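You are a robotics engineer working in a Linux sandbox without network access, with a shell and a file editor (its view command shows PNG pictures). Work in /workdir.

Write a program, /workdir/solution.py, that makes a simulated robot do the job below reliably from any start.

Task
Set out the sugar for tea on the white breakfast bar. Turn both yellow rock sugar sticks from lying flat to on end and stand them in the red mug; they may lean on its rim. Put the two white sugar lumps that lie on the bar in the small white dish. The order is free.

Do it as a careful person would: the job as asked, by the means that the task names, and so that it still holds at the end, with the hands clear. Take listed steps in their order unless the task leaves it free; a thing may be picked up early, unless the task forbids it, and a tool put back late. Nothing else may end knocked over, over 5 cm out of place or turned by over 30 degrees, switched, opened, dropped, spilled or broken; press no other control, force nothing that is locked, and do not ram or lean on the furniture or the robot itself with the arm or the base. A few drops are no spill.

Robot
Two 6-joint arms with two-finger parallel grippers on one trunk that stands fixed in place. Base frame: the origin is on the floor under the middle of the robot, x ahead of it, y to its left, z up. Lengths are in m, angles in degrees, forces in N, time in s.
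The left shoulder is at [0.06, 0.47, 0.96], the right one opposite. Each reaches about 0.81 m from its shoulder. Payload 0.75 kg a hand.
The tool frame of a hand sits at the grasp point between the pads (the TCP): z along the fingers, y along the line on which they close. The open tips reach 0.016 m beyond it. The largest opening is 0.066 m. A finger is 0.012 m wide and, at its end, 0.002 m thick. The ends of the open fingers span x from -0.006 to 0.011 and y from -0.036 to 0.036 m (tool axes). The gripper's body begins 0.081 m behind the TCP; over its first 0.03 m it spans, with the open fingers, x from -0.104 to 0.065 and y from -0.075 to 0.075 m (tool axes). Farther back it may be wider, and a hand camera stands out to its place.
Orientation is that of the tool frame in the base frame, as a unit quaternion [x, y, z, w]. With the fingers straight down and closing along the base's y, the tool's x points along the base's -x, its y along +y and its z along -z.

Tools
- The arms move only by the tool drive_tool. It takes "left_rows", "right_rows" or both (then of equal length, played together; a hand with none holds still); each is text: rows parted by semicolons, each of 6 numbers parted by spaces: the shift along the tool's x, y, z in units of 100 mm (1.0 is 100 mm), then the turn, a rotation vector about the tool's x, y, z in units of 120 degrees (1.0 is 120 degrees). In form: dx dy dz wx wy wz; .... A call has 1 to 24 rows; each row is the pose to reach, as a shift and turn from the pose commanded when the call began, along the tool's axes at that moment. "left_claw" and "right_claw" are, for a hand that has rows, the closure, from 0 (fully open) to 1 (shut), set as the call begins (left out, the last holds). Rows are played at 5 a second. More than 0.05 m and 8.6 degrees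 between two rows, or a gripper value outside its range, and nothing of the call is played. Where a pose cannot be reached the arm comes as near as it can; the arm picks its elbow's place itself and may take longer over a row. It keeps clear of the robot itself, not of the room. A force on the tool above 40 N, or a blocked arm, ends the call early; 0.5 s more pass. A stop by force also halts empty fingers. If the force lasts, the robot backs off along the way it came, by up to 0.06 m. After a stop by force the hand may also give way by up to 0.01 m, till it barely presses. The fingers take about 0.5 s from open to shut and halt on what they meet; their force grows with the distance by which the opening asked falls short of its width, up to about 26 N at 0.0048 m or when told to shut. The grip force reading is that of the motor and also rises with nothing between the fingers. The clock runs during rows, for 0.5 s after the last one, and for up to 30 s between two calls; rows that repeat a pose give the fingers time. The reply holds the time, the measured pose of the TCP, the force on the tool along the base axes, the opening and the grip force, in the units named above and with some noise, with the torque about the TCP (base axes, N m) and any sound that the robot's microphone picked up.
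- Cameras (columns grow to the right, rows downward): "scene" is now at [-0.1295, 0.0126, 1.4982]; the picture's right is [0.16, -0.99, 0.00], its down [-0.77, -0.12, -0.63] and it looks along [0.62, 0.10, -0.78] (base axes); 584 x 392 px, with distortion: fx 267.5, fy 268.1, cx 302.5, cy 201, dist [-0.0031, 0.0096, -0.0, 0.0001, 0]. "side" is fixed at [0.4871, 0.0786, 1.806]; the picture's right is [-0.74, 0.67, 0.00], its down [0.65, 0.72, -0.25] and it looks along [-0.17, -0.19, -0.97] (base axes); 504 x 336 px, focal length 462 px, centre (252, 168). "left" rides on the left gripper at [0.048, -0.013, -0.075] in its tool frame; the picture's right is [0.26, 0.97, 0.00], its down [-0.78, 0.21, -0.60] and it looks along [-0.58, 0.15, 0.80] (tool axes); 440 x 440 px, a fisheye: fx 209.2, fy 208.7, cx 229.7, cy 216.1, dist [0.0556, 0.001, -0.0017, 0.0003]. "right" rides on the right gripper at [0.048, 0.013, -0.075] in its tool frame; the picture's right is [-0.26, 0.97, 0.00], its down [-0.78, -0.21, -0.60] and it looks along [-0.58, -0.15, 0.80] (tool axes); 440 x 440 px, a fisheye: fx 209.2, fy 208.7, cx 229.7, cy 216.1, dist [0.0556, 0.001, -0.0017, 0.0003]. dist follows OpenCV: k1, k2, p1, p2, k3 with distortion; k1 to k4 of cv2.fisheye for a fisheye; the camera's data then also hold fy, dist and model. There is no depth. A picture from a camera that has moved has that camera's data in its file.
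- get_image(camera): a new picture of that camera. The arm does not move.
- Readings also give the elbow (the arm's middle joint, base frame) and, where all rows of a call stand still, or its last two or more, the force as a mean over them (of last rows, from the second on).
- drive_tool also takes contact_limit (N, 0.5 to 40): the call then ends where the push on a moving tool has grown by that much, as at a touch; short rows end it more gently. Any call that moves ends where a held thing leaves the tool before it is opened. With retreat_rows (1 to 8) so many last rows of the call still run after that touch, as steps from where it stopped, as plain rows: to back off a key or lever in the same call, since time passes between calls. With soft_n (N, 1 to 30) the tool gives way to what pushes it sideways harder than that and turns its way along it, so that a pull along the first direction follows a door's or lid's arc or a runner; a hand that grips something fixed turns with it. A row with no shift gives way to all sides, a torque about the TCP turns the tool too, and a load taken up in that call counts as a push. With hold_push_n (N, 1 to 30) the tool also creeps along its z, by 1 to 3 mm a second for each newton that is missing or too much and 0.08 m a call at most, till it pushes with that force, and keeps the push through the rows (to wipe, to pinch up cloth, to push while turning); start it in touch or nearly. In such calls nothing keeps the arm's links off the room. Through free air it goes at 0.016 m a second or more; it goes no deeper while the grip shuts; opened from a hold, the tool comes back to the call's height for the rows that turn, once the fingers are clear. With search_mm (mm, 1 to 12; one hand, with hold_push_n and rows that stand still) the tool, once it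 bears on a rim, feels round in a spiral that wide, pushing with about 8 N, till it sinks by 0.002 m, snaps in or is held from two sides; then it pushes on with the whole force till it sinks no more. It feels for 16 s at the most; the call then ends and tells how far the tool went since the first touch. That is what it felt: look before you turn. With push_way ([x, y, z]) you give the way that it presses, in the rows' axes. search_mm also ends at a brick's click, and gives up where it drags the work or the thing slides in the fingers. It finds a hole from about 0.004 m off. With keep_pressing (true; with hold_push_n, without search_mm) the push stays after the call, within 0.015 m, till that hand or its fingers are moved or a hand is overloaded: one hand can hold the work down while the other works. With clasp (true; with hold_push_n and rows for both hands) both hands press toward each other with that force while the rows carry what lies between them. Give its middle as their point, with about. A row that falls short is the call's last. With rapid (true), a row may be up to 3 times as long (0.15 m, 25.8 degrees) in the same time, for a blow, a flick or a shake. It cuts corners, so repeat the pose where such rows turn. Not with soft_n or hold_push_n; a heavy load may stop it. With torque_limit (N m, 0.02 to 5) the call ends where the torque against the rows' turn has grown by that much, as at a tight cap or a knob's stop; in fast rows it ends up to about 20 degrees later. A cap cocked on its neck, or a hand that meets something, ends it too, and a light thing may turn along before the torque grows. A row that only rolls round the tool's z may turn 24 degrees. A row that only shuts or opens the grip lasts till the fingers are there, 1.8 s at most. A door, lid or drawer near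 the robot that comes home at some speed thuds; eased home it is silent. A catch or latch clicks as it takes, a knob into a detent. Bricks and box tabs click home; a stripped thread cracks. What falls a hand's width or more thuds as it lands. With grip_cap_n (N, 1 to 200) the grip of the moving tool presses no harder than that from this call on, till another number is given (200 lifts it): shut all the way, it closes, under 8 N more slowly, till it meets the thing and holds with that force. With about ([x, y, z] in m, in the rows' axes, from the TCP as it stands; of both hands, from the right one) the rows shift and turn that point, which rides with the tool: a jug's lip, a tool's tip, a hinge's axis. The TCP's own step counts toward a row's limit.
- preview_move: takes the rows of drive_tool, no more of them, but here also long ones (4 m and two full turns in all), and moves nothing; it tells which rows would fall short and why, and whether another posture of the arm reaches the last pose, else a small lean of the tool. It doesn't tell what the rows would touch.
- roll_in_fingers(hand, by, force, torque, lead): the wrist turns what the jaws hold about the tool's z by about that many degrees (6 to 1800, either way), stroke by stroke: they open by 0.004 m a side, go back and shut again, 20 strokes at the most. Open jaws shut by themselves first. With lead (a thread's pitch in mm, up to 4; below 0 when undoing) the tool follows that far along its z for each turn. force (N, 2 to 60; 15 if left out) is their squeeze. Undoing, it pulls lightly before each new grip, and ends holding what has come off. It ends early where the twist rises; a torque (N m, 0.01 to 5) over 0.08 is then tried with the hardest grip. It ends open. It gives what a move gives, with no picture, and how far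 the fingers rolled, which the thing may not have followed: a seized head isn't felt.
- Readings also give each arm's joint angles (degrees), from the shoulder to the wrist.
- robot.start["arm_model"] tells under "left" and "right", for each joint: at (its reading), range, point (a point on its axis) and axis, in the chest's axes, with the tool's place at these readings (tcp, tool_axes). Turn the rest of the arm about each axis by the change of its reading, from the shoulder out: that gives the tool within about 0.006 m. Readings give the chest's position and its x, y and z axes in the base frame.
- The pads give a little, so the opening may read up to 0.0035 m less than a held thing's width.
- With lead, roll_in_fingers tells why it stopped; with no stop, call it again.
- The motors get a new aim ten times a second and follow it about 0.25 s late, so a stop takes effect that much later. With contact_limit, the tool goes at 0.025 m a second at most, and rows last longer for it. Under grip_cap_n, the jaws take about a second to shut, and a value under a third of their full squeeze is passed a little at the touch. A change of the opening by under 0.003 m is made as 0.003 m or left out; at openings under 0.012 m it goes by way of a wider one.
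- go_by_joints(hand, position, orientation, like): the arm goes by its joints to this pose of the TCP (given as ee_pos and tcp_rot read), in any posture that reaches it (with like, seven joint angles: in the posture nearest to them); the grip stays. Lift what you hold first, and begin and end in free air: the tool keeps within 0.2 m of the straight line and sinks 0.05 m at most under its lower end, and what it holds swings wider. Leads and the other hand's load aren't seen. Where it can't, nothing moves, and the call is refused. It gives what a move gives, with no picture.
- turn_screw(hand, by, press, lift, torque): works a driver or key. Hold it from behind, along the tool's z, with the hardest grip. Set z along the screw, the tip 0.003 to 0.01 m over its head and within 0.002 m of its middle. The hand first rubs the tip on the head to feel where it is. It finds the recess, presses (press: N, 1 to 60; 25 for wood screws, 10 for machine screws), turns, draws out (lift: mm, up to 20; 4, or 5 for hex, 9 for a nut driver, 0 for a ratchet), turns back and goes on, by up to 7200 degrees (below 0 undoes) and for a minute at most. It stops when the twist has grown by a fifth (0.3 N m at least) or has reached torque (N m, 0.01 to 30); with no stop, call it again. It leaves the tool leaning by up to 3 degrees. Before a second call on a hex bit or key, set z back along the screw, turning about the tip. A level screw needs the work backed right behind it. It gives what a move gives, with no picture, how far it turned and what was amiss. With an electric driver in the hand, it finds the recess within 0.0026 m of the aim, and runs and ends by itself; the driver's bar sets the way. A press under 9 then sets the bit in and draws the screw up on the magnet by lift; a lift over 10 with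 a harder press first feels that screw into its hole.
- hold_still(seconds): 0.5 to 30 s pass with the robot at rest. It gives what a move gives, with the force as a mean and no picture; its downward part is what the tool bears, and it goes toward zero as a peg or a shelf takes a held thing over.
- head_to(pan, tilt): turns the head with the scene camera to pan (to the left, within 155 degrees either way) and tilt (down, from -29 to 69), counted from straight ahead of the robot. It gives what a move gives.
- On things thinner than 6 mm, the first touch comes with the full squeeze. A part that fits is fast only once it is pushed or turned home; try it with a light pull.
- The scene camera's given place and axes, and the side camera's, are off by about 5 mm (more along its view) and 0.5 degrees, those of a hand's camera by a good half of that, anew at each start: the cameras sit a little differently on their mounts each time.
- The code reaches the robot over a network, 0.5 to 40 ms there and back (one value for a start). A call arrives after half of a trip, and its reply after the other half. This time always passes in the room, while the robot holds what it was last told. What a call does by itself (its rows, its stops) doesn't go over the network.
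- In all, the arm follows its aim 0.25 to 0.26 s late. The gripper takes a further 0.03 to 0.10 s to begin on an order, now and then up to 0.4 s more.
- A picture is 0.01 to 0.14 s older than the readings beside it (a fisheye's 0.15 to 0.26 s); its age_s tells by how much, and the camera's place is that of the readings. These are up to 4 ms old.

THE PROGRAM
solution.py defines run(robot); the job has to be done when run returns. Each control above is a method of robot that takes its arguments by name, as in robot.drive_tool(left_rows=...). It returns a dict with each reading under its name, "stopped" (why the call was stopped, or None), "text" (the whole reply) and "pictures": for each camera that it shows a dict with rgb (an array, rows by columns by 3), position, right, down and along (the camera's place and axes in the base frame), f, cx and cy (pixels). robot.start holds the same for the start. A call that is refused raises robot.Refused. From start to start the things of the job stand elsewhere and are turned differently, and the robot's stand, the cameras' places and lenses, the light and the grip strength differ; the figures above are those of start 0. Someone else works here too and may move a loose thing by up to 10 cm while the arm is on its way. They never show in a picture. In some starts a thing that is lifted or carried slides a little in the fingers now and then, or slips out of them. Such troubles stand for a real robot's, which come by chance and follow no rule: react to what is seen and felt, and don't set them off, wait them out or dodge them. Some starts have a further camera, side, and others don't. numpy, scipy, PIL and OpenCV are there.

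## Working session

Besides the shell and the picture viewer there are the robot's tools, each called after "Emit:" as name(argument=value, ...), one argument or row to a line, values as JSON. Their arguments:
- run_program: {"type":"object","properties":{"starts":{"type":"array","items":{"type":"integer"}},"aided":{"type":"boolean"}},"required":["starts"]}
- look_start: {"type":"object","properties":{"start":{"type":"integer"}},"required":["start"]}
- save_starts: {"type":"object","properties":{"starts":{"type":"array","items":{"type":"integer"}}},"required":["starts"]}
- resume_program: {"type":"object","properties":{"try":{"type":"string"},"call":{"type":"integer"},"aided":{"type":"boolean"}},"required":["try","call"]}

Start 0 reads:
time: 0.0
left_ee_pos: [0.2838, 0.0595, 1.1118]
left_tcp_rot: [0.002, 1.0, 0.005, -0.003]
left_contact_force: [1.3, 0.1, 1.3]
left_wrist_torque: [0.02, 0.05, -0.01]
left_grip_width: 0.066
left_finger_force: 0.0
left_joint angles: [61.4, 27.8, 0.0, 39.9, 0.1, 113.0, 61.2]
left_elbow: [0.1521, 0.3011, 1.1979]
right_ee_pos: [0.3064, -0.1778, 1.1133]
right_tcp_rot: [0.0, 1.0, -0.004, -0.003]
right_contact_force: [0.6, 0.3, 0.5]
right_wrist_torque: [-0.02, 0.04, -0.06]
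right_grip_width: 0.066
right_finger_force: 0.0
right_joint angles: [49.9, 6.0, 0.0, 72.3, 0.0, 102.3, 49.8]
right_elbow: [0.118, -0.4008, 1.252]
chest position: [-0.0001, -0.0, 0.96]
chest axes: [[1.0, -0.0002, 0.0], [0.0002, 1.0, 0.0], [0.0, 0.0, 1.0]]
head pan, tilt: [9.3, 50.9]
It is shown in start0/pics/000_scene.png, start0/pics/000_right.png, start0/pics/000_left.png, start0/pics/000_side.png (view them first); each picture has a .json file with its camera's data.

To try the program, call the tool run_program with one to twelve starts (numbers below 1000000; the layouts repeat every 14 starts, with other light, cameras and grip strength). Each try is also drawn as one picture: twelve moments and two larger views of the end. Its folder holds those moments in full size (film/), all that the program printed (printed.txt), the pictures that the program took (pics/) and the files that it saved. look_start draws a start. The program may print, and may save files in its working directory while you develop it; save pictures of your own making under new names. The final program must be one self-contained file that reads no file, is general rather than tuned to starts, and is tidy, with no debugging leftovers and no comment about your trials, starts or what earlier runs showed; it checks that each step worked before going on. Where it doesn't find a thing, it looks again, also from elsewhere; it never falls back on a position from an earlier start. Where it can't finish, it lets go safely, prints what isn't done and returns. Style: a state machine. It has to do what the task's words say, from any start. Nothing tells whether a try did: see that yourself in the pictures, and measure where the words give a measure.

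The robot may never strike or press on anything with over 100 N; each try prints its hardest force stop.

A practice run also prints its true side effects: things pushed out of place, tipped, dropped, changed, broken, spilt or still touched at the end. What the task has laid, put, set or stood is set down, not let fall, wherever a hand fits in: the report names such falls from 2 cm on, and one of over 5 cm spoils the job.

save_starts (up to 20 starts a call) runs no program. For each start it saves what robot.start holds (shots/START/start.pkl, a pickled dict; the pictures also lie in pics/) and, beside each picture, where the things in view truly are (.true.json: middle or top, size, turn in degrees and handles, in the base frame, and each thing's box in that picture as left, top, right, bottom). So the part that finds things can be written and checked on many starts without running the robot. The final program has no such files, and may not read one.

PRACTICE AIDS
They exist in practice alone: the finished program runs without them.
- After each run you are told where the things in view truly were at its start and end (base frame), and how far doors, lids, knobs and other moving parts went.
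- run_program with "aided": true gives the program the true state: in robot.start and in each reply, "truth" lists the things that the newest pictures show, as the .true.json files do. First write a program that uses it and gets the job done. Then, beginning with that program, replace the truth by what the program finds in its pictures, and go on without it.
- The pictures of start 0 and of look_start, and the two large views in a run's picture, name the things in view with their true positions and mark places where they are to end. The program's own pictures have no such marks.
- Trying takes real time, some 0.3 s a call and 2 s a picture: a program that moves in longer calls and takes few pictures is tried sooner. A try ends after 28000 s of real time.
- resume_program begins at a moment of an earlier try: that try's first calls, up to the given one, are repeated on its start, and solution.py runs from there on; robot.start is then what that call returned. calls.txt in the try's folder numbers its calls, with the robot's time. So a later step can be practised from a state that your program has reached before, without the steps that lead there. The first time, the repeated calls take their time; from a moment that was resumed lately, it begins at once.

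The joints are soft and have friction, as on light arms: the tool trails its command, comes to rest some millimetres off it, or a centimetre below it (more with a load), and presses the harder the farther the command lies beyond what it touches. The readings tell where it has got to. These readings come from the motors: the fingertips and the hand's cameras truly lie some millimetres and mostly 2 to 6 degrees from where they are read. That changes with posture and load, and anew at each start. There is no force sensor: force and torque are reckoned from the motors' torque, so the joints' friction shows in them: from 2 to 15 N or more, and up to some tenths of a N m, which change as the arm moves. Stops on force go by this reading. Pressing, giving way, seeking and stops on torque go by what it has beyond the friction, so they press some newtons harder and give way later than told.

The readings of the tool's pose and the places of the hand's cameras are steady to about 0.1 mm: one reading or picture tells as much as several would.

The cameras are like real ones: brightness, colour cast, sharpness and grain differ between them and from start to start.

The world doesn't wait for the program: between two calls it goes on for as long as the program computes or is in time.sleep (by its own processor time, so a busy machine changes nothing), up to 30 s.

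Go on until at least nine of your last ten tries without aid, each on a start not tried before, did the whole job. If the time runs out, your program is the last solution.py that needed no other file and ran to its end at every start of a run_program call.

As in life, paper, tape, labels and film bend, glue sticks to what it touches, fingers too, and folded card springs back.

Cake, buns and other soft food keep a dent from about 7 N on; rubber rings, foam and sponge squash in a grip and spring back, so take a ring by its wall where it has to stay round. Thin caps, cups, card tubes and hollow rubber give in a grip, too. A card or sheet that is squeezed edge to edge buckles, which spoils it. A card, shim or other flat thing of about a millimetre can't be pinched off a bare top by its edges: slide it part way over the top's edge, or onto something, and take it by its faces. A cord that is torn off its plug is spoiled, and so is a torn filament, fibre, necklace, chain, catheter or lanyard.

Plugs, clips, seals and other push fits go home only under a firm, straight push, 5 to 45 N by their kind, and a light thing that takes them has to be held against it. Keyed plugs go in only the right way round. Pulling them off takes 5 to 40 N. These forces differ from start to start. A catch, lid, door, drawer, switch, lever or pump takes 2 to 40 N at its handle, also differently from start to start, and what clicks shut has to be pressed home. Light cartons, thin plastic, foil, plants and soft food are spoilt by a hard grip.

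```bash
cd /workdir; ls -laR . | head -50; cat start0/pics/*.json; nproc; free -g; python3 -V; python3 -c "import cv2, scipy, numpy; print(cv2.__version__, scipy.__version__, numpy.__version__)"
```

```text
.:
total 16
drwxr-xr-x  4 agent agent 4096 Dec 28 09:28 .
drwxr-xr-x 22 root  root  4096 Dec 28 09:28 ..
drwxr-xr-x  2 agent agent 4096 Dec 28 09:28 pics
drwxr-xr-x  3 agent agent 4096 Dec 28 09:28 start0

./pics:
total 8
drwxr-xr-x 2 agent agent 4096 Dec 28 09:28 .
drwxr-xr-x 4 agent agent 4096 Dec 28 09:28 ..

./start0:
total 12
drwxr-xr-x 3 agent agent 4096 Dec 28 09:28 .
drwxr-xr-x 4 agent agent 4096 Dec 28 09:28 ..
drwxr-xr-x 2 agent agent 4096 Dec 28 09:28 pics

./start0/pics:
total 1160
drwxr-xr-x 2 agent agent   4096 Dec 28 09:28 .
drwxr-xr-x 3 agent agent   4096 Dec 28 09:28 ..
-rw-r--r-- 1 agent agent    272 Jan  1  1970 000_left.json
-rw-r--r-- 1 agent agent 265759 Jan  1  1970 000_left.png
-rw-r--r-- 1 agent agent    274 Jan  1  1970 000_right.json
-rw-r--r-- 1 agent agent 273671 Jan  1  1970 000_right.png
-rw-r--r-- 1 agent agent    274 Jan  1  1970 000_scene.json
-rw-r--r-- 1 agent agent 360018 Jan  1  1970 000_scene.png
-rw-r--r-- 1 agent agent    195 Jan  1  1970 000_side.json
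-rw-r--r-- 1 agent agent 260506 Jan  1  1970 000_side.png
{"position": [0.2366, 0.0462, 1.1879], "right": [-0.2518, 0.9677, 0.0112], "down": [0.7797, 0.196, 0.5946], "along": [0.5732, 0.1585, -0.8039], "f": 209.2, "cx": 229.7, "cy": 216.1, "fy": 208.7, "dist": [0.0556, 0.001, -0.0017, 0.0003], "model": "fisheye", "age_s": 0.228}{"position": [0.2583, -0.1647, 1.189], "right": [0.2566, 0.9665, -0.0083], "down": [0.7783, -0.2016, 0.5947], "along": [0.5731, -0.1591, -0.8039], "f": 209.2, "cx": 229.7, "cy": 216.1, "fy": 208.7, "dist": [0.0556, 0.001, -0.0017, 0.0003], "model": "fisheye", "age_s": 0.24}{"position": [-0.1295, 0.0126, 1.4982], "right": [0.1608, -0.987, 0.0], "down": [-0.7656, -0.1247, -0.6311], "along": [0.6229, 0.1015, -0.7757], "f": 267.5, "cx": 302.5, "cy": 201.0, "fy": 268.1, "dist": [-0.0031, 0.0096, -0.0, 0.0001, 0], "model": "radial", "age_s": 0.018}{"position": [0.4871, 0.0786, 1.806], "right": [-0.74, 0.6726, 0.0], "down": [0.6505, 0.7157, -0.2544], "along": [-0.1711, -0.1882, -0.9671], "f": 461.6, "cx": 252.0, "cy": 168.0, "age_s": 0.125}2
               total        used        free      shared  buff/cache   available
Mem:               3           0           3           0           0           3
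Swap:              0           0           0
Python 3.13.15
4.12.0 1.16.1 2.3.5
```

View /workdir/start0/pics/000_scene.png

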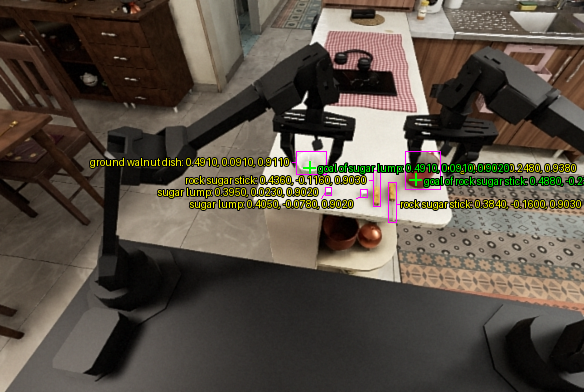

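View /workdir/start0/pics/000_right.png

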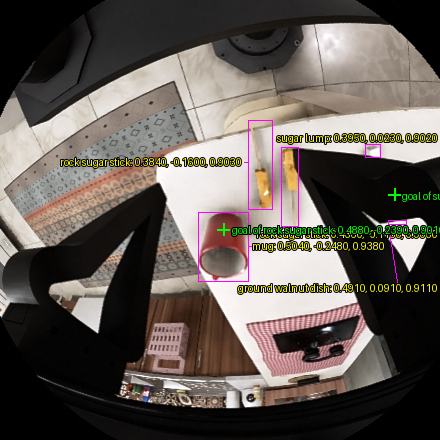

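View /workdir/start0/pics/000_left.png

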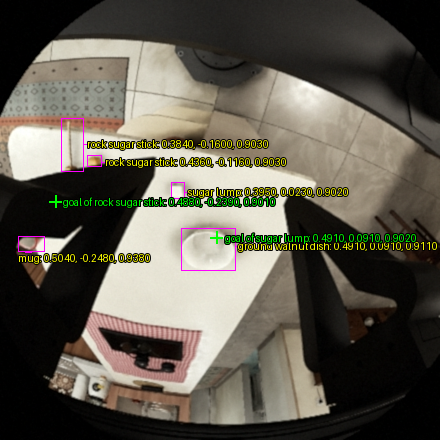

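View /workdir/start0/pics/000_side.png

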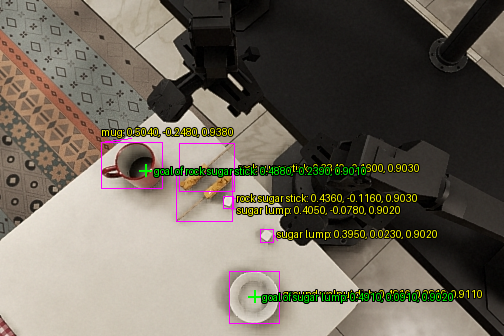

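Emit:
save_starts(
  starts=[0,1,2,3,4,5,6,7,8,9,10,11,12,13],
)

```text
shots/0: start.pkl, pics/000_scene.true.json, pics/000_right.true.json, pics/000_left.true.json, pics/000_side.true.json
shots/1: start.pkl, pics/000_scene.true.json, pics/000_right.true.json, pics/000_left.true.json, pics/000_side.true.json
shots/2: start.pkl, pics/000_scene.true.json, pics/000_right.true.json, pics/000_left.true.json, pics/000_side.true.json
shots/3: start.pkl, pics/000_scene.true.json, pics/000_right.true.json, pics/000_left.true.json, pics/000_side.true.json
shots/4: start.pkl, pics/000_scene.true.json, pics/000_right.true.json, pics/000_left.true.json, pics/000_side.true.json
shots/5: start.pkl, pics/000_scene.true.json, pics/000_right.true.json, pics/000_left.true.json, pics/000_side.true.json
shots/6: start.pkl, pics/000_scene.true.json, pics/000_right.true.json, pics/000_left.true.json, pics/000_side.true.json
shots/7: start.pkl, pics/000_scene.true.json, pics/000_right.true.json, pics/000_left.true.json, pics/000_side.true.json
shots/8: start.pkl, pics/000_scene.true.json, pics/000_right.true.json, pics/000_left.true.json, pics/000_side.true.json
shots/9: start.pkl, pics/000_scene.true.json, pics/000_right.true.json, pics/000_left.true.json, pics/000_side.true.json
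shots/10: start.pkl, pics/000_scene.true.json, pics/000_right.true.json, pics/000_left.true.json, pics/000_side.true.json
shots/11: start.pkl, pics/000_scene.true.json, pics/000_right.true.json, pics/000_left.true.json, pics/000_side.true.json
shots/12: start.pkl, pics/000_scene.true.json, pics/000_right.true.json, pics/000_left.true.json, pics/000_side.true.json
shots/13: start.pkl, pics/000_scene.true.json, pics/000_right.true.json, pics/000_left.true.json, pics/000_side.true.json
```

```bash
cd /workdir; ls -R shots/0; cat shots/0/pics/000_scene.true.json; echo; python3 -c "
import pickle, pprint, numpy as np
s=pickle.load(open('shots/0/start.pkl','rb'))
for k,v in s.items():
    if k=='pictures':
        for c,p in v.items():
            print(c,{a:(b.shape if a=='rgb' else b) for a,b in p.items()})
    else:
        print(k); pprint.pprint(v,width=200)
"
```

```text
shots/0:
pics
start.pkl

shots/0/pics:
000_left.json
000_left.png
000_left.true.json
000_right.json
000_right.png
000_right.true.json
000_scene.json
000_scene.png
000_scene.true.json
000_side.json
000_side.png
000_side.true.json
{"time_s": 0.0, "things": [{"name": "rock sugar stick", "centre": [0.384, -0.16, 0.903], "size": [0.016, 0.138, 0.016], "yaw": -90.0, "tilt": 0, "foot_top_z": [0.895, 0.911], "box": [388, 182, 396, 222]}, {"name": "mug", "top": [0.488, -0.239, 0.901], "size": [0.047, 0.047], "yaw": -29.0}, {"name": "rock sugar stick", "centre": [0.436, -0.116, 0.903], "size": [0.016, 0.138, 0.016], "yaw": 89.0, "tilt": 0, "foot_top_z": [0.895, 0.911], "box": [373, 170, 380, 206]}, {"name": "sugar lump", "centre": [0.405, -0.078, 0.902], "size": [0.019, 0.016, 0.015], "yaw": 27.0, "tilt": 0, "foot_top_z": [0.895, 0.91], "box": [360, 189, 367, 197]}, {"name": "ground walnut dish", "centre": [0.491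, 0.091, 0.911], "size": [0.092, 0.092, 0.031], "yaw": 144.0, "tilt": 0, "foot_top_z": [0.895, 0.926], "box": [296, 151, 326, 174]}, {"name": "sugar lump", "centre": [0.395, 0.023, 0.902], "size": [0.019, 0.018, 0.015], "yaw": 10.0, "tilt": 0, "foot_top_z": [0.895, 0.91], "box": [325, 187, 331, 195]}, {"name": "mug", "centre": [0.504, -0.248, 0.938], "size": [0.111, 0.072, 0.085], "yaw": -29.0, "tilt": 0, "foot_top_z": [0.895, 0.98], "handles": [[0.546, -0.272, 0.943]], "box": [405, 151, 440, 189]}]}
stopped
None
text
('time: 0.0\n'
 'left_ee_pos: [0.2838, 0.0595, 1.1118]\n'
 'left_tcp_rot: [0.002, 1.0, 0.005, -0.003]\n'
 'left_contact_force: [1.3, 0.1, 1.3]\n'
 'left_wrist_torque: [0.02, 0.05, -0.01]\n'
 'left_grip_width: 0.066\n'
 'left_finger_force: 0.0\n'
 'left_joint angles: [61.4, 27.8, 0.0, 39.9, 0.1, 113.0, 61.2]\n'
 'left_elbow: [0.1521, 0.3011, 1.1979]\n'
 'right_ee_pos: [0.3064, -0.1778, 1.1133]\n'
 'right_tcp_rot: [0.0, 1.0, -0.004, -0.003]\n'
 'right_contact_force: [0.6, 0.3, 0.5]\n'
 'right_wrist_torque: [-0.02, 0.04, -0.06]\n'
 'right_grip_width: 0.066\n'
 'right_finger_force: 0.0\n'
 'right_joint angles: [49.9, 6.0, 0.0, 72.3, 0.0, 102.3, 49.8]\n'
 'right_elbow: [0.118, -0.4008, 1.252]\n'
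 'chest position: [-0.0001, -0.0, 0.96]\n'
 'chest axes: [[1.0, -0.0002, 0.0], [0.0002, 1.0, 0.0], [0.0, 0.0, 1.0]]\n'
 'head pan, tilt: [9.3, 50.9]')
time
0.0
left_ee_pos
[0.2838, 0.0595, 1.1118]
left_tcp_rot
[0.002, 1.0, 0.005, -0.003]
left_contact_force
[1.3, 0.1, 1.3]
left_wrist_torque
[0.02, 0.05, -0.01]
left_grip_width
0.066
left_finger_force
0.0
left_joint angles
[61.4, 27.8, 0.0, 39.9, 0.1, 113.0, 61.2]
left_elbow
[0.1521, 0.3011, 1.1979]
right_ee_pos
[0.3064, -0.1778, 1.1133]
right_tcp_rot
[0.0, 1.0, -0.004, -0.003]
right_contact_force
[0.6, 0.3, 0.5]
right_wrist_torque
[-0.02, 0.04, -0.06]
right_grip_width
0.066
right_finger_force
0.0
right_joint angles
[49.9, 6.0, 0.0, 72.3, 0.0, 102.3, 49.8]
right_elbow
[0.118, -0.4008, 1.252]
chest position
[-0.0001, -0.0, 0.96]
chest axes
[[1.0, -0.0002, 0.0], [0.0002, 1.0, 0.0], [0.0, 0.0, 1.0]]
head pan, tilt
[9.3, 50.9]
scene {'position': array([-0.1295,  0.0126,  1.4982]), 'right': array([ 0.1608, -0.987 ,  0.    ]), 'down': array([-0.7656, -0.1247, -0.6311]), 'along': array([ 0.6229,  0.1015, -0.7757]), 'f': 267.5, 'cx': 302.5, 'cy': 201.0, 'fy': 268.1, 'dist': array([-0.0031,  0.0096, -0.    ,  0.0001,  0.    ]), 'model': 'radial', 'age_s': 0.018, 'rgb': (392, 584, 3)}
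right {'position': array([ 0.2583, -0.1647,  1.189 ]), 'right': array([ 0.2566,  0.9665, -0.0083]), 'down': array([ 0.7783, -0.2016,  0.5947]), 'along': array([ 0.5731, -0.1591, -0.8039]), 'f': 209.2, 'cx': 229.7, 'cy': 216.1, 'fy': 208.7, 'dist': array([ 0.0556,  0.001 , -0.0017,  0.0003]), 'model': 'fisheye', 'age_s': 0.24, 'rgb': (440, 440, 3)}
left {'position': array([0.2366, 0.0462, 1.1879]), 'right': array([-0.2518,  0.9677,  0.0112]), 'down': array([0.7797, 0.196 , 0.5946]), 'along': array([ 0.5732,  0.1585, -0.8039]), 'f': 209.2, 'cx': 229.7, 'cy': 216.1, 'fy': 208.7, 'dist': array([ 0.0556,  0.001 , -0.0017,  0.0003]), 'model': 'fisheye', 'age_s': 0.228, 'rgb': (440, 440, 3)}
side {'position': array([0.4871, 0.0786, 1.806 ]), 'right': array([-0.74  ,  0.6726,  0.    ]), 'down': array([ 0.6505,  0.7157, -0.2544]), 'along': array([-0.1711, -0.1882, -0.9671]), 'f': 461.6, 'cx': 252.0, 'cy': 168.0, 'age_s': 0.125, 'rgb': (336, 504, 3)}
arm_model
{'left': {'at': [61.36, 27.76, 0.0, 39.92, 0.12, 113.01, 61.17],
          'axis': [[0.0, 0.0, -1.0], [0.8776, 0.4794, 0.0], [0.0, 0.0, 0.0], [0.8776, 0.4794, 0.0], [-0.4434, 0.8119, -0.3798], [0.878, 0.4786, -0.002], [0.0075, -0.0097, 0.9999]],
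          'point': [[0.06, 0.47, -0.0481], [0.06, 0.47, 0.0], [0.06, 0.47, 0.0], [0.1522, 0.3011, 0.2377], [0.2409, 0.1387, 0.3137], [0.2853, 0.0576, 0.3517], [0.2845, 0.0586, 0.2469]],
          'range': [[-175.0, 175.0], [-104.0, 70.0], [0.0, 0.0], [2.0, 178.0], [-175.0, 175.0], [-105.0, 126.0], [-175.0, 175.0]],
          'slides': [False, False, False, False, False, False, False],
          'tcp': [0.2838, 0.0595, 0.1519],
          'tool_axes': [[-1.0, 0.0032, 0.0068], [0.0033, 0.9999, 0.0097], [-0.0067, 0.0097, -0.9999]]},
 'right': {'at': [49.86, 6.0, 0.0, 72.3, -0.01, 102.3, 49.8],
           'axis': [[0.0, 0.0, 1.0], [-0.7645, 0.6446, 0.0], [0.0, 0.0, 0.0], [-0.7645, 0.6446, 0.0], [0.6312, 0.7486, 0.2028], [-0.7645, 0.6447, -0.0002], [-0.0066, -0.0081, -0.9999]],
           'point': [[0.06, -0.47, -0.048], [0.06, -0.47, 0.0], [0.06, -0.47, 0.0], [0.1184, -0.4007, 0.2921], [0.2446, -0.251, 0.3327], [0.3078, -0.1762, 0.353], [0.3071, -0.177, 0.2482]],
           'range': [[-175.0, 175.0], [-104.0, 70.0], [0.0, 0.0], [2.0, 178.0], [-175.0, 175.0], [-105.0, 126.0], [-175.0, 175.0]],
           'slides': [False, False, False, False, False, False, False],
           'tcp': [0.3065, -0.1778, 0.1532],
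           'tool_axes': [[-1.0, -0.0003, 0.0058], [-0.0003, 1.0, -0.0081], [-0.0058, -0.0081, -1.0]]}}
```

```bash
cd /workdir; cat > /tmp/a.py <<'E'
import pickle, json, glob, numpy as np
from PIL import Image
for i in range(14):
    s=pickle.load(open(f'shots/{i}/start.pkl','rb'))
    th={}
    print('== start',i, 'L',s['left_ee_pos'],'R',s['right_ee_pos'],'head',s['head pan, tilt'],'chest',s['chest position'], list(s['pictures']), s['pictures']['scene']['position'])
    seen=[]
    for f in glob.glob(f'shots/{i}/pics/*.true.json'):
        for t in json.load(open(f))['things']:
            t.pop('box',None)
            if t not in seen: seen.append(t)
    for t in sorted(seen,key=lambda t:t['name']): print('   ',t)
E
python3 /tmp/a.py
```

```text
== start 0 L [0.2838, 0.0595, 1.1118] R [0.3064, -0.1778, 1.1133] head [9.3, 50.9] chest [-0.0001, -0.0, 0.96] ['scene', 'right', 'left', 'side'] [-0.1295  0.0126  1.4982]
    {'name': 'ground walnut dish', 'centre': [0.491, 0.091, 0.911], 'size': [0.092, 0.092, 0.031], 'yaw': 144.0, 'tilt': 0, 'foot_top_z': [0.895, 0.926]}
    {'name': 'mug', 'top': [0.488, -0.239, 0.901], 'size': [0.047, 0.047], 'yaw': -29.0}
    {'name': 'mug', 'centre': [0.504, -0.248, 0.938], 'size': [0.111, 0.072, 0.085], 'yaw': -29.0, 'tilt': 0, 'foot_top_z': [0.895, 0.98], 'handles': [[0.546, -0.272, 0.943]]}
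    {'name': 'rock sugar stick', 'centre': [0.384, -0.16, 0.903], 'size': [0.016, 0.138, 0.016], 'yaw': -90.0, 'tilt': 0, 'foot_top_z': [0.895, 0.911]}
    {'name': 'rock sugar stick', 'centre': [0.436, -0.116, 0.903], 'size': [0.016, 0.138, 0.016], 'yaw': 89.0, 'tilt': 0, 'foot_top_z': [0.895, 0.911]}
    {'name': 'sugar lump', 'centre': [0.405, -0.078, 0.902], 'size': [0.019, 0.016, 0.015], 'yaw': 27.0, 'tilt': 0, 'foot_top_z': [0.895, 0.91]}
    {'name': 'sugar lump', 'centre': [0.395, 0.023, 0.902], 'size': [0.019, 0.018, 0.015], 'yaw': 10.0, 'tilt': 0, 'foot_top_z': [0.895, 0.91]}
== start 1 L [0.2675, 0.1124, 1.1121] R [0.2687, -0.11, 1.1124] head [8.4, 41.7] chest [0.0, -0.0, 0.9601] ['scene', 'right', 'left', 'side'] [-0.1215  0.0126  1.5114]
    {'name': 'ground walnut dish', 'centre': [0.697, 0.087, 0.911], 'size': [0.092, 0.092, 0.031], 'yaw': -6.0, 'tilt': 0, 'foot_top_z': [0.895, 0.926]}
    {'name': 'mug', 'top': [0.675, -0.133, 0.901], 'size': [0.047, 0.047], 'yaw': -105.0}
    {'name': 'mug', 'centre': [0.67, -0.151, 0.938], 'size': [0.111, 0.072, 0.085], 'yaw': -105.0, 'tilt': 0, 'foot_top_z': [0.895, 0.98], 'handles': [[0.658, -0.198, 0.943]]}
    {'name': 'rock sugar stick', 'centre': [0.497, -0.132, 0.903], 'size': [0.016, 0.138, 0.016], 'yaw': -88.0, 'tilt': 0, 'foot_top_z': [0.895, 0.911]}
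    {'name': 'rock sugar stick', 'centre': [0.504, -0.022, 0.903], 'size': [0.016, 0.138, 0.016], 'yaw': 94.0, 'tilt': 0, 'foot_top_z': [0.895, 0.911]}
    {'name': 'sugar lump', 'centre': [0.453, 0.141, 0.902], 'size': [0.019, 0.016, 0.015], 'yaw': 79.0, 'tilt': 0, 'foot_top_z': [0.895, 0.91]}
    {'name': 'sugar lump', 'centre': [0.475, 0.06, 0.902], 'size': [0.019, 0.018, 0.015], 'yaw': 172.0, 'tilt': 0, 'foot_top_z': [0.895, 0.91]}
== start 2 L [0.2731, 0.0978, 1.1123] R [0.3155, -0.1616, 1.1125] head [14.3, 37.4] chest [-0.0001, -0.0001, 0.9599] ['scene', 'right', 'left', 'side'] [-0.1203  0.0222  1.518 ]
    {'name': 'ground walnut dish', 'centre': [0.583, 0.048, 0.911], 'size': [0.092, 0.092, 0.031], 'yaw': -134.0, 'tilt': 0, 'foot_top_z': [0.895, 0.926]}
    {'name': 'mug', 'top': [0.622, -0.146, 0.901], 'size': [0.047, 0.047], 'yaw': -101.0}
    {'name': 'mug', 'centre': [0.619, -0.164, 0.938], 'size': [0.111, 0.072, 0.085], 'yaw': -101.0, 'tilt': 0, 'foot_top_z': [0.895, 0.98], 'handles': [[0.61, -0.212, 0.943]]}
    {'name': 'rock sugar stick', 'centre': [0.484, -0.156, 0.903], 'size': [0.016, 0.138, 0.016], 'yaw': 171.0, 'tilt': 0, 'foot_top_z': [0.895, 0.911]}
    {'name': 'rock sugar stick', 'centre': [0.38, -0.104, 0.903], 'size': [0.016, 0.138, 0.016], 'yaw': -106.0, 'tilt': 0, 'foot_top_z': [0.895, 0.911]}
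    {'name': 'sugar lump', 'centre': [0.528, -0.14, 0.902], 'size': [0.019, 0.016, 0.015], 'yaw': -124.0, 'tilt': 0, 'foot_top_z': [0.895, 0.91]}
    {'name': 'sugar lump', 'centre': [0.39, 0.115, 0.902], 'size': [0.019, 0.018, 0.015], 'yaw': 122.0, 'tilt': 0, 'foot_top_z': [0.895, 0.91]}
== start 3 L [0.2799, 0.0777, 1.112] R [0.2988, -0.1898, 1.1344] head [1.3, 41.7] chest [0.0, -0.0, 0.9598] ['scene', 'right', 'left', 'side'] [-0.1205  0.0019  1.5114]
    {'name': 'ground walnut dish', 'centre': [0.573, 0.048, 0.911], 'size': [0.092, 0.092, 0.031], 'yaw': 101.0, 'tilt': 0, 'foot_top_z': [0.895, 0.926]}
    {'name': 'mug', 'top': [0.594, -0.219, 0.901], 'size': [0.047, 0.047], 'yaw': 78.0}
    {'name': 'mug', 'centre': [0.598, -0.201, 0.938], 'size': [0.111, 0.072, 0.085], 'yaw': 78.0, 'tilt': 0, 'foot_top_z': [0.895, 0.98], 'handles': [[0.608, -0.154, 0.943]]}
    {'name': 'rock sugar stick', 'centre': [0.483, -0.229, 0.903], 'size': [0.016, 0.138, 0.016], 'yaw': 159.0, 'tilt': 0, 'foot_top_z': [0.895, 0.911]}
    {'name': 'rock sugar stick', 'centre': [0.39, -0.193, 0.903], 'size': [0.016, 0.138, 0.016], 'yaw': 8.0, 'tilt': 0, 'foot_top_z': [0.895, 0.911]}
    {'name': 'sugar lump', 'centre': [0.439, 0.073, 0.902], 'size': [0.019, 0.016, 0.015], 'yaw': -174.0, 'tilt': 0, 'foot_top_z': [0.895, 0.91]}
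    {'name': 'sugar lump', 'centre': [0.46, 0.005, 0.902], 'size': [0.019, 0.018, 0.015], 'yaw': -82.0, 'tilt': 0, 'foot_top_z': [0.895, 0.91]}
== start 4 L [0.3003, 0.4701, 1.1509] R [0.3204, -0.3934, 1.1544] head [-34.8, 40.7] chest [0.0001, -0.0002, 0.96] ['scene', 'right', 'left', 'side'] [-0.1354 -0.0497  1.5129]
    {'name': 'ground walnut dish', 'centre': [0.526, -0.133, 0.911], 'size': [0.092, 0.092, 0.031], 'yaw': 67.0, 'tilt': 0, 'foot_top_z': [0.895, 0.926]}
    {'name': 'mug', 'top': [0.595, -0.331, 0.901], 'size': [0.047, 0.047], 'yaw': -72.0}
    {'name': 'mug', 'centre': [0.601, -0.349, 0.938], 'size': [0.111, 0.072, 0.085], 'yaw': -72.0, 'tilt': 0, 'foot_top_z': [0.895, 0.98], 'handles': [[0.615, -0.395, 0.943]]}
    {'name': 'rock sugar stick', 'centre': [0.423, -0.271, 0.903], 'size': [0.016, 0.138, 0.016], 'yaw': 74.0, 'tilt': 0, 'foot_top_z': [0.895, 0.911]}
    {'name': 'rock sugar stick', 'centre': [0.317, -0.144, 0.903], 'size': [0.016, 0.138, 0.016], 'yaw': 178.0, 'tilt': 0, 'foot_top_z': [0.895, 0.911]}
    {'name': 'sugar lump', 'centre': [0.271, -0.109, 0.902], 'size': [0.019, 0.016, 0.015], 'yaw': 41.0, 'tilt': 0, 'foot_top_z': [0.895, 0.91]}
    {'name': 'sugar lump', 'centre': [0.304, -0.02, 0.902], 'size': [0.019, 0.018, 0.015], 'yaw': -9.0, 'tilt': 0, 'foot_top_z': [0.895, 0.91]}
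== start 5 L [0.3007, 0.4702, 1.1578] R [0.3032, -0.289, 1.1441] head [-7.1, 51.9] chest [0.0, -0.0, 0.9599] ['scene', 'right', 'left', 'side'] [-0.1302 -0.0095  1.4967]
    {'name': 'ground walnut dish', 'centre': [0.575, -0.084, 0.911], 'size': [0.092, 0.092, 0.031], 'yaw': 15.0, 'tilt': 0, 'foot_top_z': [0.895, 0.926]}
    {'name': 'mug', 'top': [0.47, -0.305, 0.901], 'size': [0.047, 0.047], 'yaw': -40.0}
    {'name': 'mug', 'centre': [0.484, -0.317, 0.938], 'size': [0.111, 0.072, 0.085], 'yaw': -40.0, 'tilt': 0, 'foot_top_z': [0.895, 0.98], 'handles': [[0.521, -0.348, 0.943]]}
    {'name': 'rock sugar stick', 'centre': [0.406, -0.197, 0.903], 'size': [0.016, 0.138, 0.016], 'yaw': -106.0, 'tilt': 0, 'foot_top_z': [0.895, 0.911]}
    {'name': 'rock sugar stick', 'centre': [0.284, -0.224, 0.903], 'size': [0.016, 0.138, 0.016], 'yaw': 3.0, 'tilt': 0, 'foot_top_z': [0.895, 0.911]}
    {'name': 'sugar lump', 'centre': [0.367, -0.027, 0.902], 'size': [0.019, 0.016, 0.015], 'yaw': 175.0, 'tilt': 0, 'foot_top_z': [0.895, 0.91]}
    {'name': 'sugar lump', 'centre': [0.355, -0.098, 0.902], 'size': [0.019, 0.018, 0.015], 'yaw': -44.0, 'tilt': 0, 'foot_top_z': [0.895, 0.91]}
== start 6 L [0.3005, 0.4701, 1.1572] R [0.2924, -0.2994, 1.1794] head [-15.9, 42.9] chest [0.0, -0.0, 0.9599] ['scene', 'right', 'left', 'side'] [-0.1248 -0.0235  1.5096]
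    {'name': 'ground walnut dish', 'centre': [0.47, -0.004, 0.911], 'size': [0.092, 0.092, 0.031], 'yaw': -90.0, 'tilt': 0, 'foot_top_z': [0.895, 0.926]}
    {'name': 'mug', 'top': [0.523, -0.334, 0.901], 'size': [0.047, 0.047], 'yaw': 141.0}
    {'name': 'mug', 'centre': [0.508, -0.322, 0.938], 'size': [0.111, 0.072, 0.085], 'yaw': 141.0, 'tilt': 0, 'foot_top_z': [0.895, 0.98], 'handles': [[0.471, -0.292, 0.943]]}
    {'name': 'rock sugar stick', 'centre': [0.354, -0.272, 0.903], 'size': [0.016, 0.138, 0.016], 'yaw': 65.0, 'tilt': 0, 'foot_top_z': [0.895, 0.911]}
    {'name': 'rock sugar stick', 'centre': [0.472, -0.102, 0.903], 'size': [0.016, 0.138, 0.016], 'yaw': 64.0, 'tilt': 0, 'foot_top_z': [0.895, 0.911]}
    {'name': 'sugar lump', 'centre': [0.378, -0.175, 0.902], 'size': [0.019, 0.016, 0.015], 'yaw': 141.0, 'tilt': 0, 'foot_top_z': [0.895, 0.91]}
    {'name': 'sugar lump', 'centre': [0.387, -0.008, 0.902], 'size': [0.019, 0.018, 0.015], 'yaw': -1.0, 'tilt': 0, 'foot_top_z': [0.895, 0.91]}
== start 7 L [0.2801, 0.0762, 1.1119] R [0.3035, -0.1825, 1.1134] head [0.0, 35.9] chest [-0.0001, -0.0003, 0.96] ['scene', 'right', 'left', 'side'] [-1.1660e-01 -1.0000e-04  1.5204e+00]
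    {'name': 'ground walnut dish', 'centre': [0.529, 0.016, 0.911], 'size': [0.092, 0.092, 0.031], 'yaw': 62.0, 'tilt': 0, 'foot_top_z': [0.895, 0.926]}
    {'name': 'mug', 'top': [0.51, -0.26, 0.901], 'size': [0.047, 0.047], 'yaw': -94.0}
    {'name': 'mug', 'centre': [0.509, -0.279, 0.938], 'size': [0.111, 0.072, 0.085], 'yaw': -94.0, 'tilt': 0, 'foot_top_z': [0.895, 0.98], 'handles': [[0.505, -0.327, 0.943]]}
    {'name': 'rock sugar stick', 'centre': [0.449, -0.174, 0.903], 'size': [0.016, 0.138, 0.016], 'yaw': -96.0, 'tilt': 0, 'foot_top_z': [0.895, 0.911]}
    {'name': 'rock sugar stick', 'centre': [0.543, -0.107, 0.903], 'size': [0.016, 0.138, 0.016], 'yaw': 105.0, 'tilt': 0, 'foot_top_z': [0.895, 0.911]}
    {'name': 'sugar lump', 'centre': [0.415, 0.11, 0.902], 'size': [0.019, 0.016, 0.015], 'yaw': -163.0, 'tilt': 0, 'foot_top_z': [0.895, 0.91]}
    {'name': 'sugar lump', 'centre': [0.465, 0.114, 0.902], 'size': [0.019, 0.018, 0.015], 'yaw': -115.0, 'tilt': 0, 'foot_top_z': [0.895, 0.91]}
== start 8 L [0.3967, 0.4696, 1.1097] R [0.3731, -0.3552, 1.1136] head [-11.7, 43.5] chest [0.0, 0.0001, 0.9601] ['scene', 'right', 'left', 'side'] [-0.1237 -0.0171  1.5087]
    {'name': 'ground walnut dish', 'centre': [0.499, -0.025, 0.911], 'size': [0.092, 0.092, 0.031], 'yaw': -110.0, 'tilt': 0, 'foot_top_z': [0.895, 0.926]}
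    {'name': 'mug', 'top': [0.481, -0.346, 0.901], 'size': [0.047, 0.047], 'yaw': -153.0}
    {'name': 'mug', 'centre': [0.464, -0.355, 0.938], 'size': [0.111, 0.072, 0.085], 'yaw': -153.0, 'tilt': 0, 'foot_top_z': [0.895, 0.98], 'handles': [[0.421, -0.376, 0.943]]}
    {'name': 'rock sugar stick', 'centre': [0.416, -0.25, 0.903], 'size': [0.016, 0.138, 0.016], 'yaw': 107.0, 'tilt': 0, 'foot_top_z': [0.895, 0.911]}
    {'name': 'rock sugar stick', 'centre': [0.389, -0.176, 0.903], 'size': [0.016, 0.138, 0.016], 'yaw': -90.0, 'tilt': 0, 'foot_top_z': [0.895, 0.911]}
    {'name': 'sugar lump', 'centre': [0.272, -0.072, 0.902], 'size': [0.019, 0.016, 0.015], 'yaw': -61.0, 'tilt': 0, 'foot_top_z': [0.895, 0.91]}
    {'name': 'sugar lump', 'centre': [0.356, -0.138, 0.902], 'size': [0.019, 0.018, 0.015], 'yaw': 39.0, 'tilt': 0, 'foot_top_z': [0.895, 0.91]}
== start 9 L [0.2834, 0.0649, 1.1123] R [0.3039, -0.1821, 1.1136] head [-18.1, 35.2] chest [-0.0001, 0.0, 0.96] ['scene', 'right', 'left', 'side'] [-0.1206 -0.0283  1.5214]
    {'name': 'ground walnut dish', 'centre': [0.55, 0.101, 0.911], 'size': [0.092, 0.092, 0.031], 'yaw': -110.0, 'tilt': 0, 'foot_top_z': [0.895, 0.926]}
    {'name': 'mug', 'top': [0.709, -0.117, 0.901], 'size': [0.047, 0.047], 'yaw': 59.0}
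    {'name': 'rock sugar stick', 'centre': [0.512, -0.275, 0.903], 'size': [0.016, 0.138, 0.016], 'yaw': -95.0, 'tilt': 0, 'foot_top_z': [0.895, 0.911]}
    {'name': 'rock sugar stick', 'centre': [0.458, -0.18, 0.903], 'size': [0.016, 0.138, 0.016], 'yaw': 85.0, 'tilt': 0, 'foot_top_z': [0.895, 0.911]}
    {'name': 'sugar lump', 'centre': [0.38, 0.028, 0.902], 'size': [0.019, 0.016, 0.015], 'yaw': 40.0, 'tilt': 0, 'foot_top_z': [0.895, 0.91]}
    {'name': 'sugar lump', 'centre': [0.463, 0.185, 0.902], 'size': [0.019, 0.018, 0.015], 'yaw': -142.0, 'tilt': 0, 'foot_top_z': [0.895, 0.91]}
== start 10 L [0.2751, 0.0931, 1.1124] R [0.3327, -0.254, 1.114] head [5.8, 43.8] chest [-0.0001, 0.0, 0.9599] ['scene', 'right', 'left', 'side'] [-0.1226  0.0085  1.5083]
    {'name': 'ground walnut dish', 'centre': [0.615, -0.063, 0.911], 'size': [0.092, 0.092, 0.031], 'yaw': 89.0, 'tilt': 0, 'foot_top_z': [0.895, 0.926]}
    {'name': 'mug', 'top': [0.517, -0.256, 0.901], 'size': [0.047, 0.047], 'yaw': 145.0}
    {'name': 'mug', 'centre': [0.502, -0.245, 0.938], 'size': [0.111, 0.072, 0.085], 'yaw': 145.0, 'tilt': 0, 'foot_top_z': [0.895, 0.98], 'handles': [[0.462, -0.218, 0.943]]}
    {'name': 'rock sugar stick', 'centre': [0.439, -0.16, 0.903], 'size': [0.016, 0.138, 0.016], 'yaw': -90.0, 'tilt': 0, 'foot_top_z': [0.895, 0.911]}
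    {'name': 'rock sugar stick', 'centre': [0.455, -0.107, 0.903], 'size': [0.016, 0.138, 0.016], 'yaw': 69.0, 'tilt': 0, 'foot_top_z': [0.895, 0.911]}
    {'name': 'sugar lump', 'centre': [0.511, -0.048, 0.902], 'size': [0.019, 0.016, 0.015], 'yaw': 71.0, 'tilt': 0, 'foot_top_z': [0.895, 0.91]}
    {'name': 'sugar lump', 'centre': [0.477, 0.134, 0.902], 'size': [0.019, 0.018, 0.015], 'yaw': 8.0, 'tilt': 0, 'foot_top_z': [0.895, 0.91]}
== start 11 L [0.3962, 0.4695, 1.1115] R [0.2978, -0.1927, 1.1131] head [-13.9, 46.3] chest [-0.0, -0.0001, 0.9598] ['scene', 'right', 'left', 'side'] [-0.1267 -0.0199  1.5047]
    {'name': 'ground walnut dish', 'centre': [0.415, 0.104, 0.911], 'size': [0.092, 0.092, 0.031], 'yaw': 117.0, 'tilt': 0, 'foot_top_z': [0.895, 0.926]}
    {'name': 'mug', 'top': [0.563, -0.344, 0.901], 'size': [0.047, 0.047], 'yaw': -2.0}
    {'name': 'mug', 'centre': [0.582, -0.345, 0.938], 'size': [0.111, 0.072, 0.085], 'yaw': -2.0, 'tilt': 0, 'foot_top_z': [0.895, 0.98], 'handles': [[0.63, -0.347, 0.943]]}
    {'name': 'rock sugar stick', 'centre': [0.396, -0.281, 0.903], 'size': [0.016, 0.138, 0.016], 'yaw': 168.0, 'tilt': 0, 'foot_top_z': [0.895, 0.911]}
    {'name': 'rock sugar stick', 'centre': [0.424, -0.139, 0.903], 'size': [0.016, 0.138, 0.016], 'yaw': -117.0, 'tilt': 0, 'foot_top_z': [0.895, 0.911]}
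    {'name': 'sugar lump', 'centre': [0.459, -0.016, 0.902], 'size': [0.019, 0.016, 0.015], 'yaw': 130.0, 'tilt': 0, 'foot_top_z': [0.895, 0.91]}
    {'name': 'sugar lump', 'centre': [0.388, -0.013, 0.902], 'size': [0.019, 0.018, 0.015], 'yaw': -109.0, 'tilt': 0, 'foot_top_z': [0.895, 0.91]}
== start 12 L [0.3108, 0.1708, 1.1128] R [0.2833, -0.0627, 1.1117] head [14.0, 39.0] chest [-0.0001, 0.0001, 0.96] ['scene', 'right', 'left', 'side'] [-0.1212  0.0215  1.5156]
    {'name': 'ground walnut dish', 'centre': [0.587, 0.127, 0.911], 'size': [0.092, 0.092, 0.031], 'yaw': -93.0, 'tilt': 0, 'foot_top_z': [0.895, 0.926]}
    {'name': 'mug', 'top': [0.638, -0.012, 0.901], 'size': [0.047, 0.047], 'yaw': -60.0}
    {'name': 'mug', 'centre': [0.647, -0.028, 0.938], 'size': [0.111, 0.072, 0.085], 'yaw': -60.0, 'tilt': 0, 'foot_top_z': [0.895, 0.98], 'handles': [[0.671, -0.07, 0.943]]}
    {'name': 'rock sugar stick', 'centre': [0.444, -0.046, 0.903], 'size': [0.016, 0.138, 0.016], 'yaw': -95.0, 'tilt': 0, 'foot_top_z': [0.895, 0.911]}
    {'name': 'rock sugar stick', 'centre': [0.41, 0.068, 0.903], 'size': [0.016, 0.138, 0.016], 'yaw': -54.0, 'tilt': 0, 'foot_top_z': [0.895, 0.911]}
    {'name': 'sugar lump', 'centre': [0.5, 0.15, 0.902], 'size': [0.019, 0.016, 0.015], 'yaw': -64.0, 'tilt': 0, 'foot_top_z': [0.895, 0.91]}
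    {'name': 'sugar lump', 'centre': [0.382, 0.175, 0.902], 'size': [0.019, 0.018, 0.015], 'yaw': -106.0, 'tilt': 0, 'foot_top_z': [0.895, 0.91]}
== start 13 L [0.2847, 0.0572, 1.1115] R [0.2967, -0.1939, 1.113] head [-6.0, 50.5] chest [0.0, -0.0001, 0.9603] ['scene', 'right', 'left', 'side'] [-0.1287 -0.0082  1.4986]
    {'name': 'ground walnut dish', 'centre': [0.486, 0.098, 0.911], 'size': [0.092, 0.092, 0.031], 'yaw': -57.0, 'tilt': 0, 'foot_top_z': [0.895, 0.926]}
    {'name': 'mug', 'top': [0.538, -0.287, 0.901], 'size': [0.047, 0.047], 'yaw': 5.0}
    {'name': 'mug', 'centre': [0.557, -0.285, 0.938], 'size': [0.111, 0.072, 0.085], 'yaw': 5.0, 'tilt': 0, 'foot_top_z': [0.895, 0.98], 'handles': [[0.605, -0.281, 0.943]]}
    {'name': 'rock sugar stick', 'centre': [0.416, -0.23, 0.903], 'size': [0.016, 0.138, 0.016], 'yaw': -158.0, 'tilt': 0, 'foot_top_z': [0.895, 0.911]}
    {'name': 'rock sugar stick', 'centre': [0.438, -0.11, 0.903], 'size': [0.016, 0.138, 0.016], 'yaw': 84.0, 'tilt': 0, 'foot_top_z': [0.895, 0.911]}
    {'name': 'sugar lump', 'centre': [0.392, 0.104, 0.902], 'size': [0.019, 0.016, 0.015], 'yaw': -128.0, 'tilt': 0, 'foot_top_z': [0.895, 0.91]}
    {'name': 'sugar lump', 'centre': [0.45, -0.007, 0.902], 'size': [0.019, 0.018, 0.015], 'yaw': -59.0, 'tilt': 0, 'foot_top_z': [0.895, 0.91]}
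```

```bash
cd /workdir; cat > /tmp/b.py <<'E'
import pickle, json, glob, numpy as np
from PIL import Image
ims=[]
for i in range(14):
    s=pickle.load(open(f'shots/{i}/start.pkl','rb'))
    ims.append(s['pictures']['scene']['rgb'])
    print({c:(p['rgb'].shape,p['f']) for c,p in s['pictures'].items()})
W=Image.new('RGB',(584*3,392*3))
for i in range(9): W.paste(Image.fromarray(ims[i]),((i%3)*584,(i//3)*392))
W.save('/tmp/m1.png')
W=Image.new('RGB',(584*3,392*2))
for i in range(5): W.paste(Image.fromarray(ims[9+i]),((i%3)*584,(i//3)*392))
W.save('/tmp/m2.png')
E
python3 /tmp/b.py
```

```text
{'scene': ((392, 584, 3), 267.5), 'right': ((440, 440, 3), 209.2), 'left': ((440, 440, 3), 209.2), 'side': ((336, 504, 3), 461.6)}
{'scene': ((392, 584, 3), 237.2), 'right': ((440, 440, 3), 209.2), 'left': ((440, 440, 3), 209.2), 'side': ((336, 504, 3), 358.4)}
{'scene': ((392, 584, 3), 251.6), 'right': ((440, 440, 3), 209.2), 'left': ((440, 440, 3), 209.2), 'side': ((336, 504, 3), 461.6)}
{'scene': ((392, 584, 3), 304.4), 'right': ((440, 440, 3), 209.2), 'left': ((440, 440, 3), 209.2), 'side': ((336, 504, 3), 461.6)}
{'scene': ((392, 584, 3), 271.8), 'right': ((440, 440, 3), 209.2), 'left': ((440, 440, 3), 209.2), 'side': ((336, 504, 3), 388.9)}
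{'scene': ((392, 584, 3), 302.0), 'right': ((440, 440, 3), 209.2), 'left': ((440, 440, 3), 209.2), 'side': ((336, 504, 3), 461.6)}
{'scene': ((392, 584, 3), 292.1), 'right': ((440, 440, 3), 209.2), 'left': ((440, 440, 3), 209.2), 'side': ((336, 504, 3), 461.6)}
{'scene': ((392, 584, 3), 296.6), 'right': ((440, 440, 3), 209.2), 'left': ((440, 440, 3), 209.2), 'side': ((336, 504, 3), 461.6)}
{'scene': ((392, 584, 3), 225.1), 'right': ((440, 440, 3), 209.2), 'left': ((440, 440, 3), 209.2), 'side': ((336, 504, 3), 412.5)}
{'scene': ((392, 584, 3), 232.1), 'right': ((440, 440, 3), 209.2), 'left': ((440, 440, 3), 209.2), 'side': ((336, 504, 3), 369.8)}
{'scene': ((392, 584, 3), 293.5), 'right': ((440, 440, 3), 209.2), 'left': ((440, 440, 3), 209.2), 'side': ((336, 504, 3), 350.4)}
{'scene': ((392, 584, 3), 312.9), 'right': ((440, 440, 3), 209.2), 'left': ((440, 440, 3), 209.2), 'side': ((336, 504, 3), 461.6)}
{'scene': ((392, 584, 3), 233.9), 'right': ((440, 440, 3), 209.2), 'left': ((440, 440, 3), 209.2), 'side': ((336, 504, 3), 338.6)}
{'scene': ((392, 584, 3), 278.2), 'right': ((440, 440, 3), 209.2), 'left': ((440, 440, 3), 209.2), 'side': ((336, 504, 3), 461.6)}
```

View /tmp/m1.png

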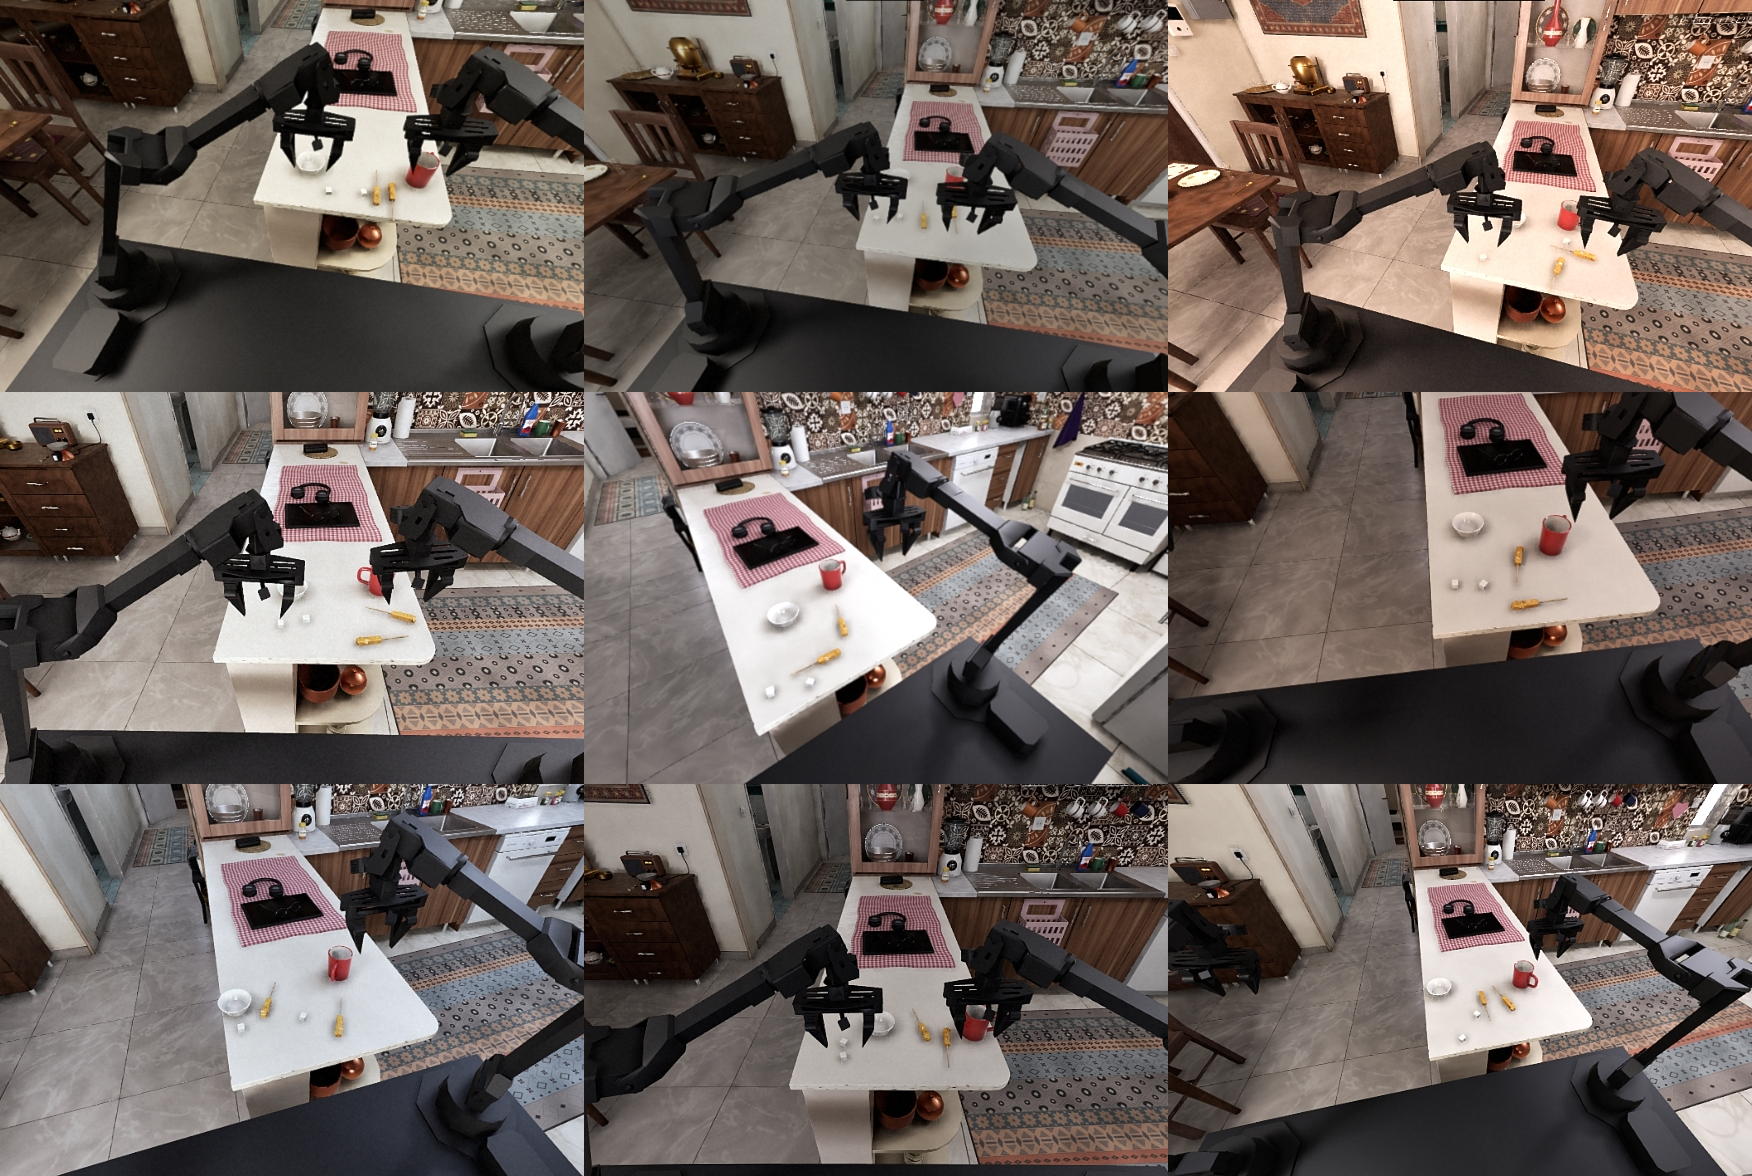

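```bash
cd /workdir; cat > /tmp/b.py <<'E'
import pickle, json, glob, numpy as np
from PIL import Image
W=Image.new('RGB',(880*2,880))
s=pickle.load(open(f'shots/0/start.pkl','rb'))
W.paste(Image.fromarray(s['pictures']['right']['rgb']).resize((880,880),Image.LANCZOS),(0,0))
s=pickle.load(open(f'shots/3/start.pkl','rb'))
W.paste(Image.fromarray(s['pictures']['left']['rgb']).resize((880,880),Image.LANCZOS),(880,0))
W.save('/tmp/m1.png')
W=Image.new('RGB',(504*3,336*2))
for i in range(6):
    s=pickle.load(open(f'shots/{i}/start.pkl','rb'))
    W.paste(Image.fromarray(s['pictures']['side']['rgb']),((i%3)*504,(i//3)*336))
W.save('/tmp/m2.png')
E
python3 /tmp/b.py
```

```text
(no output)
```

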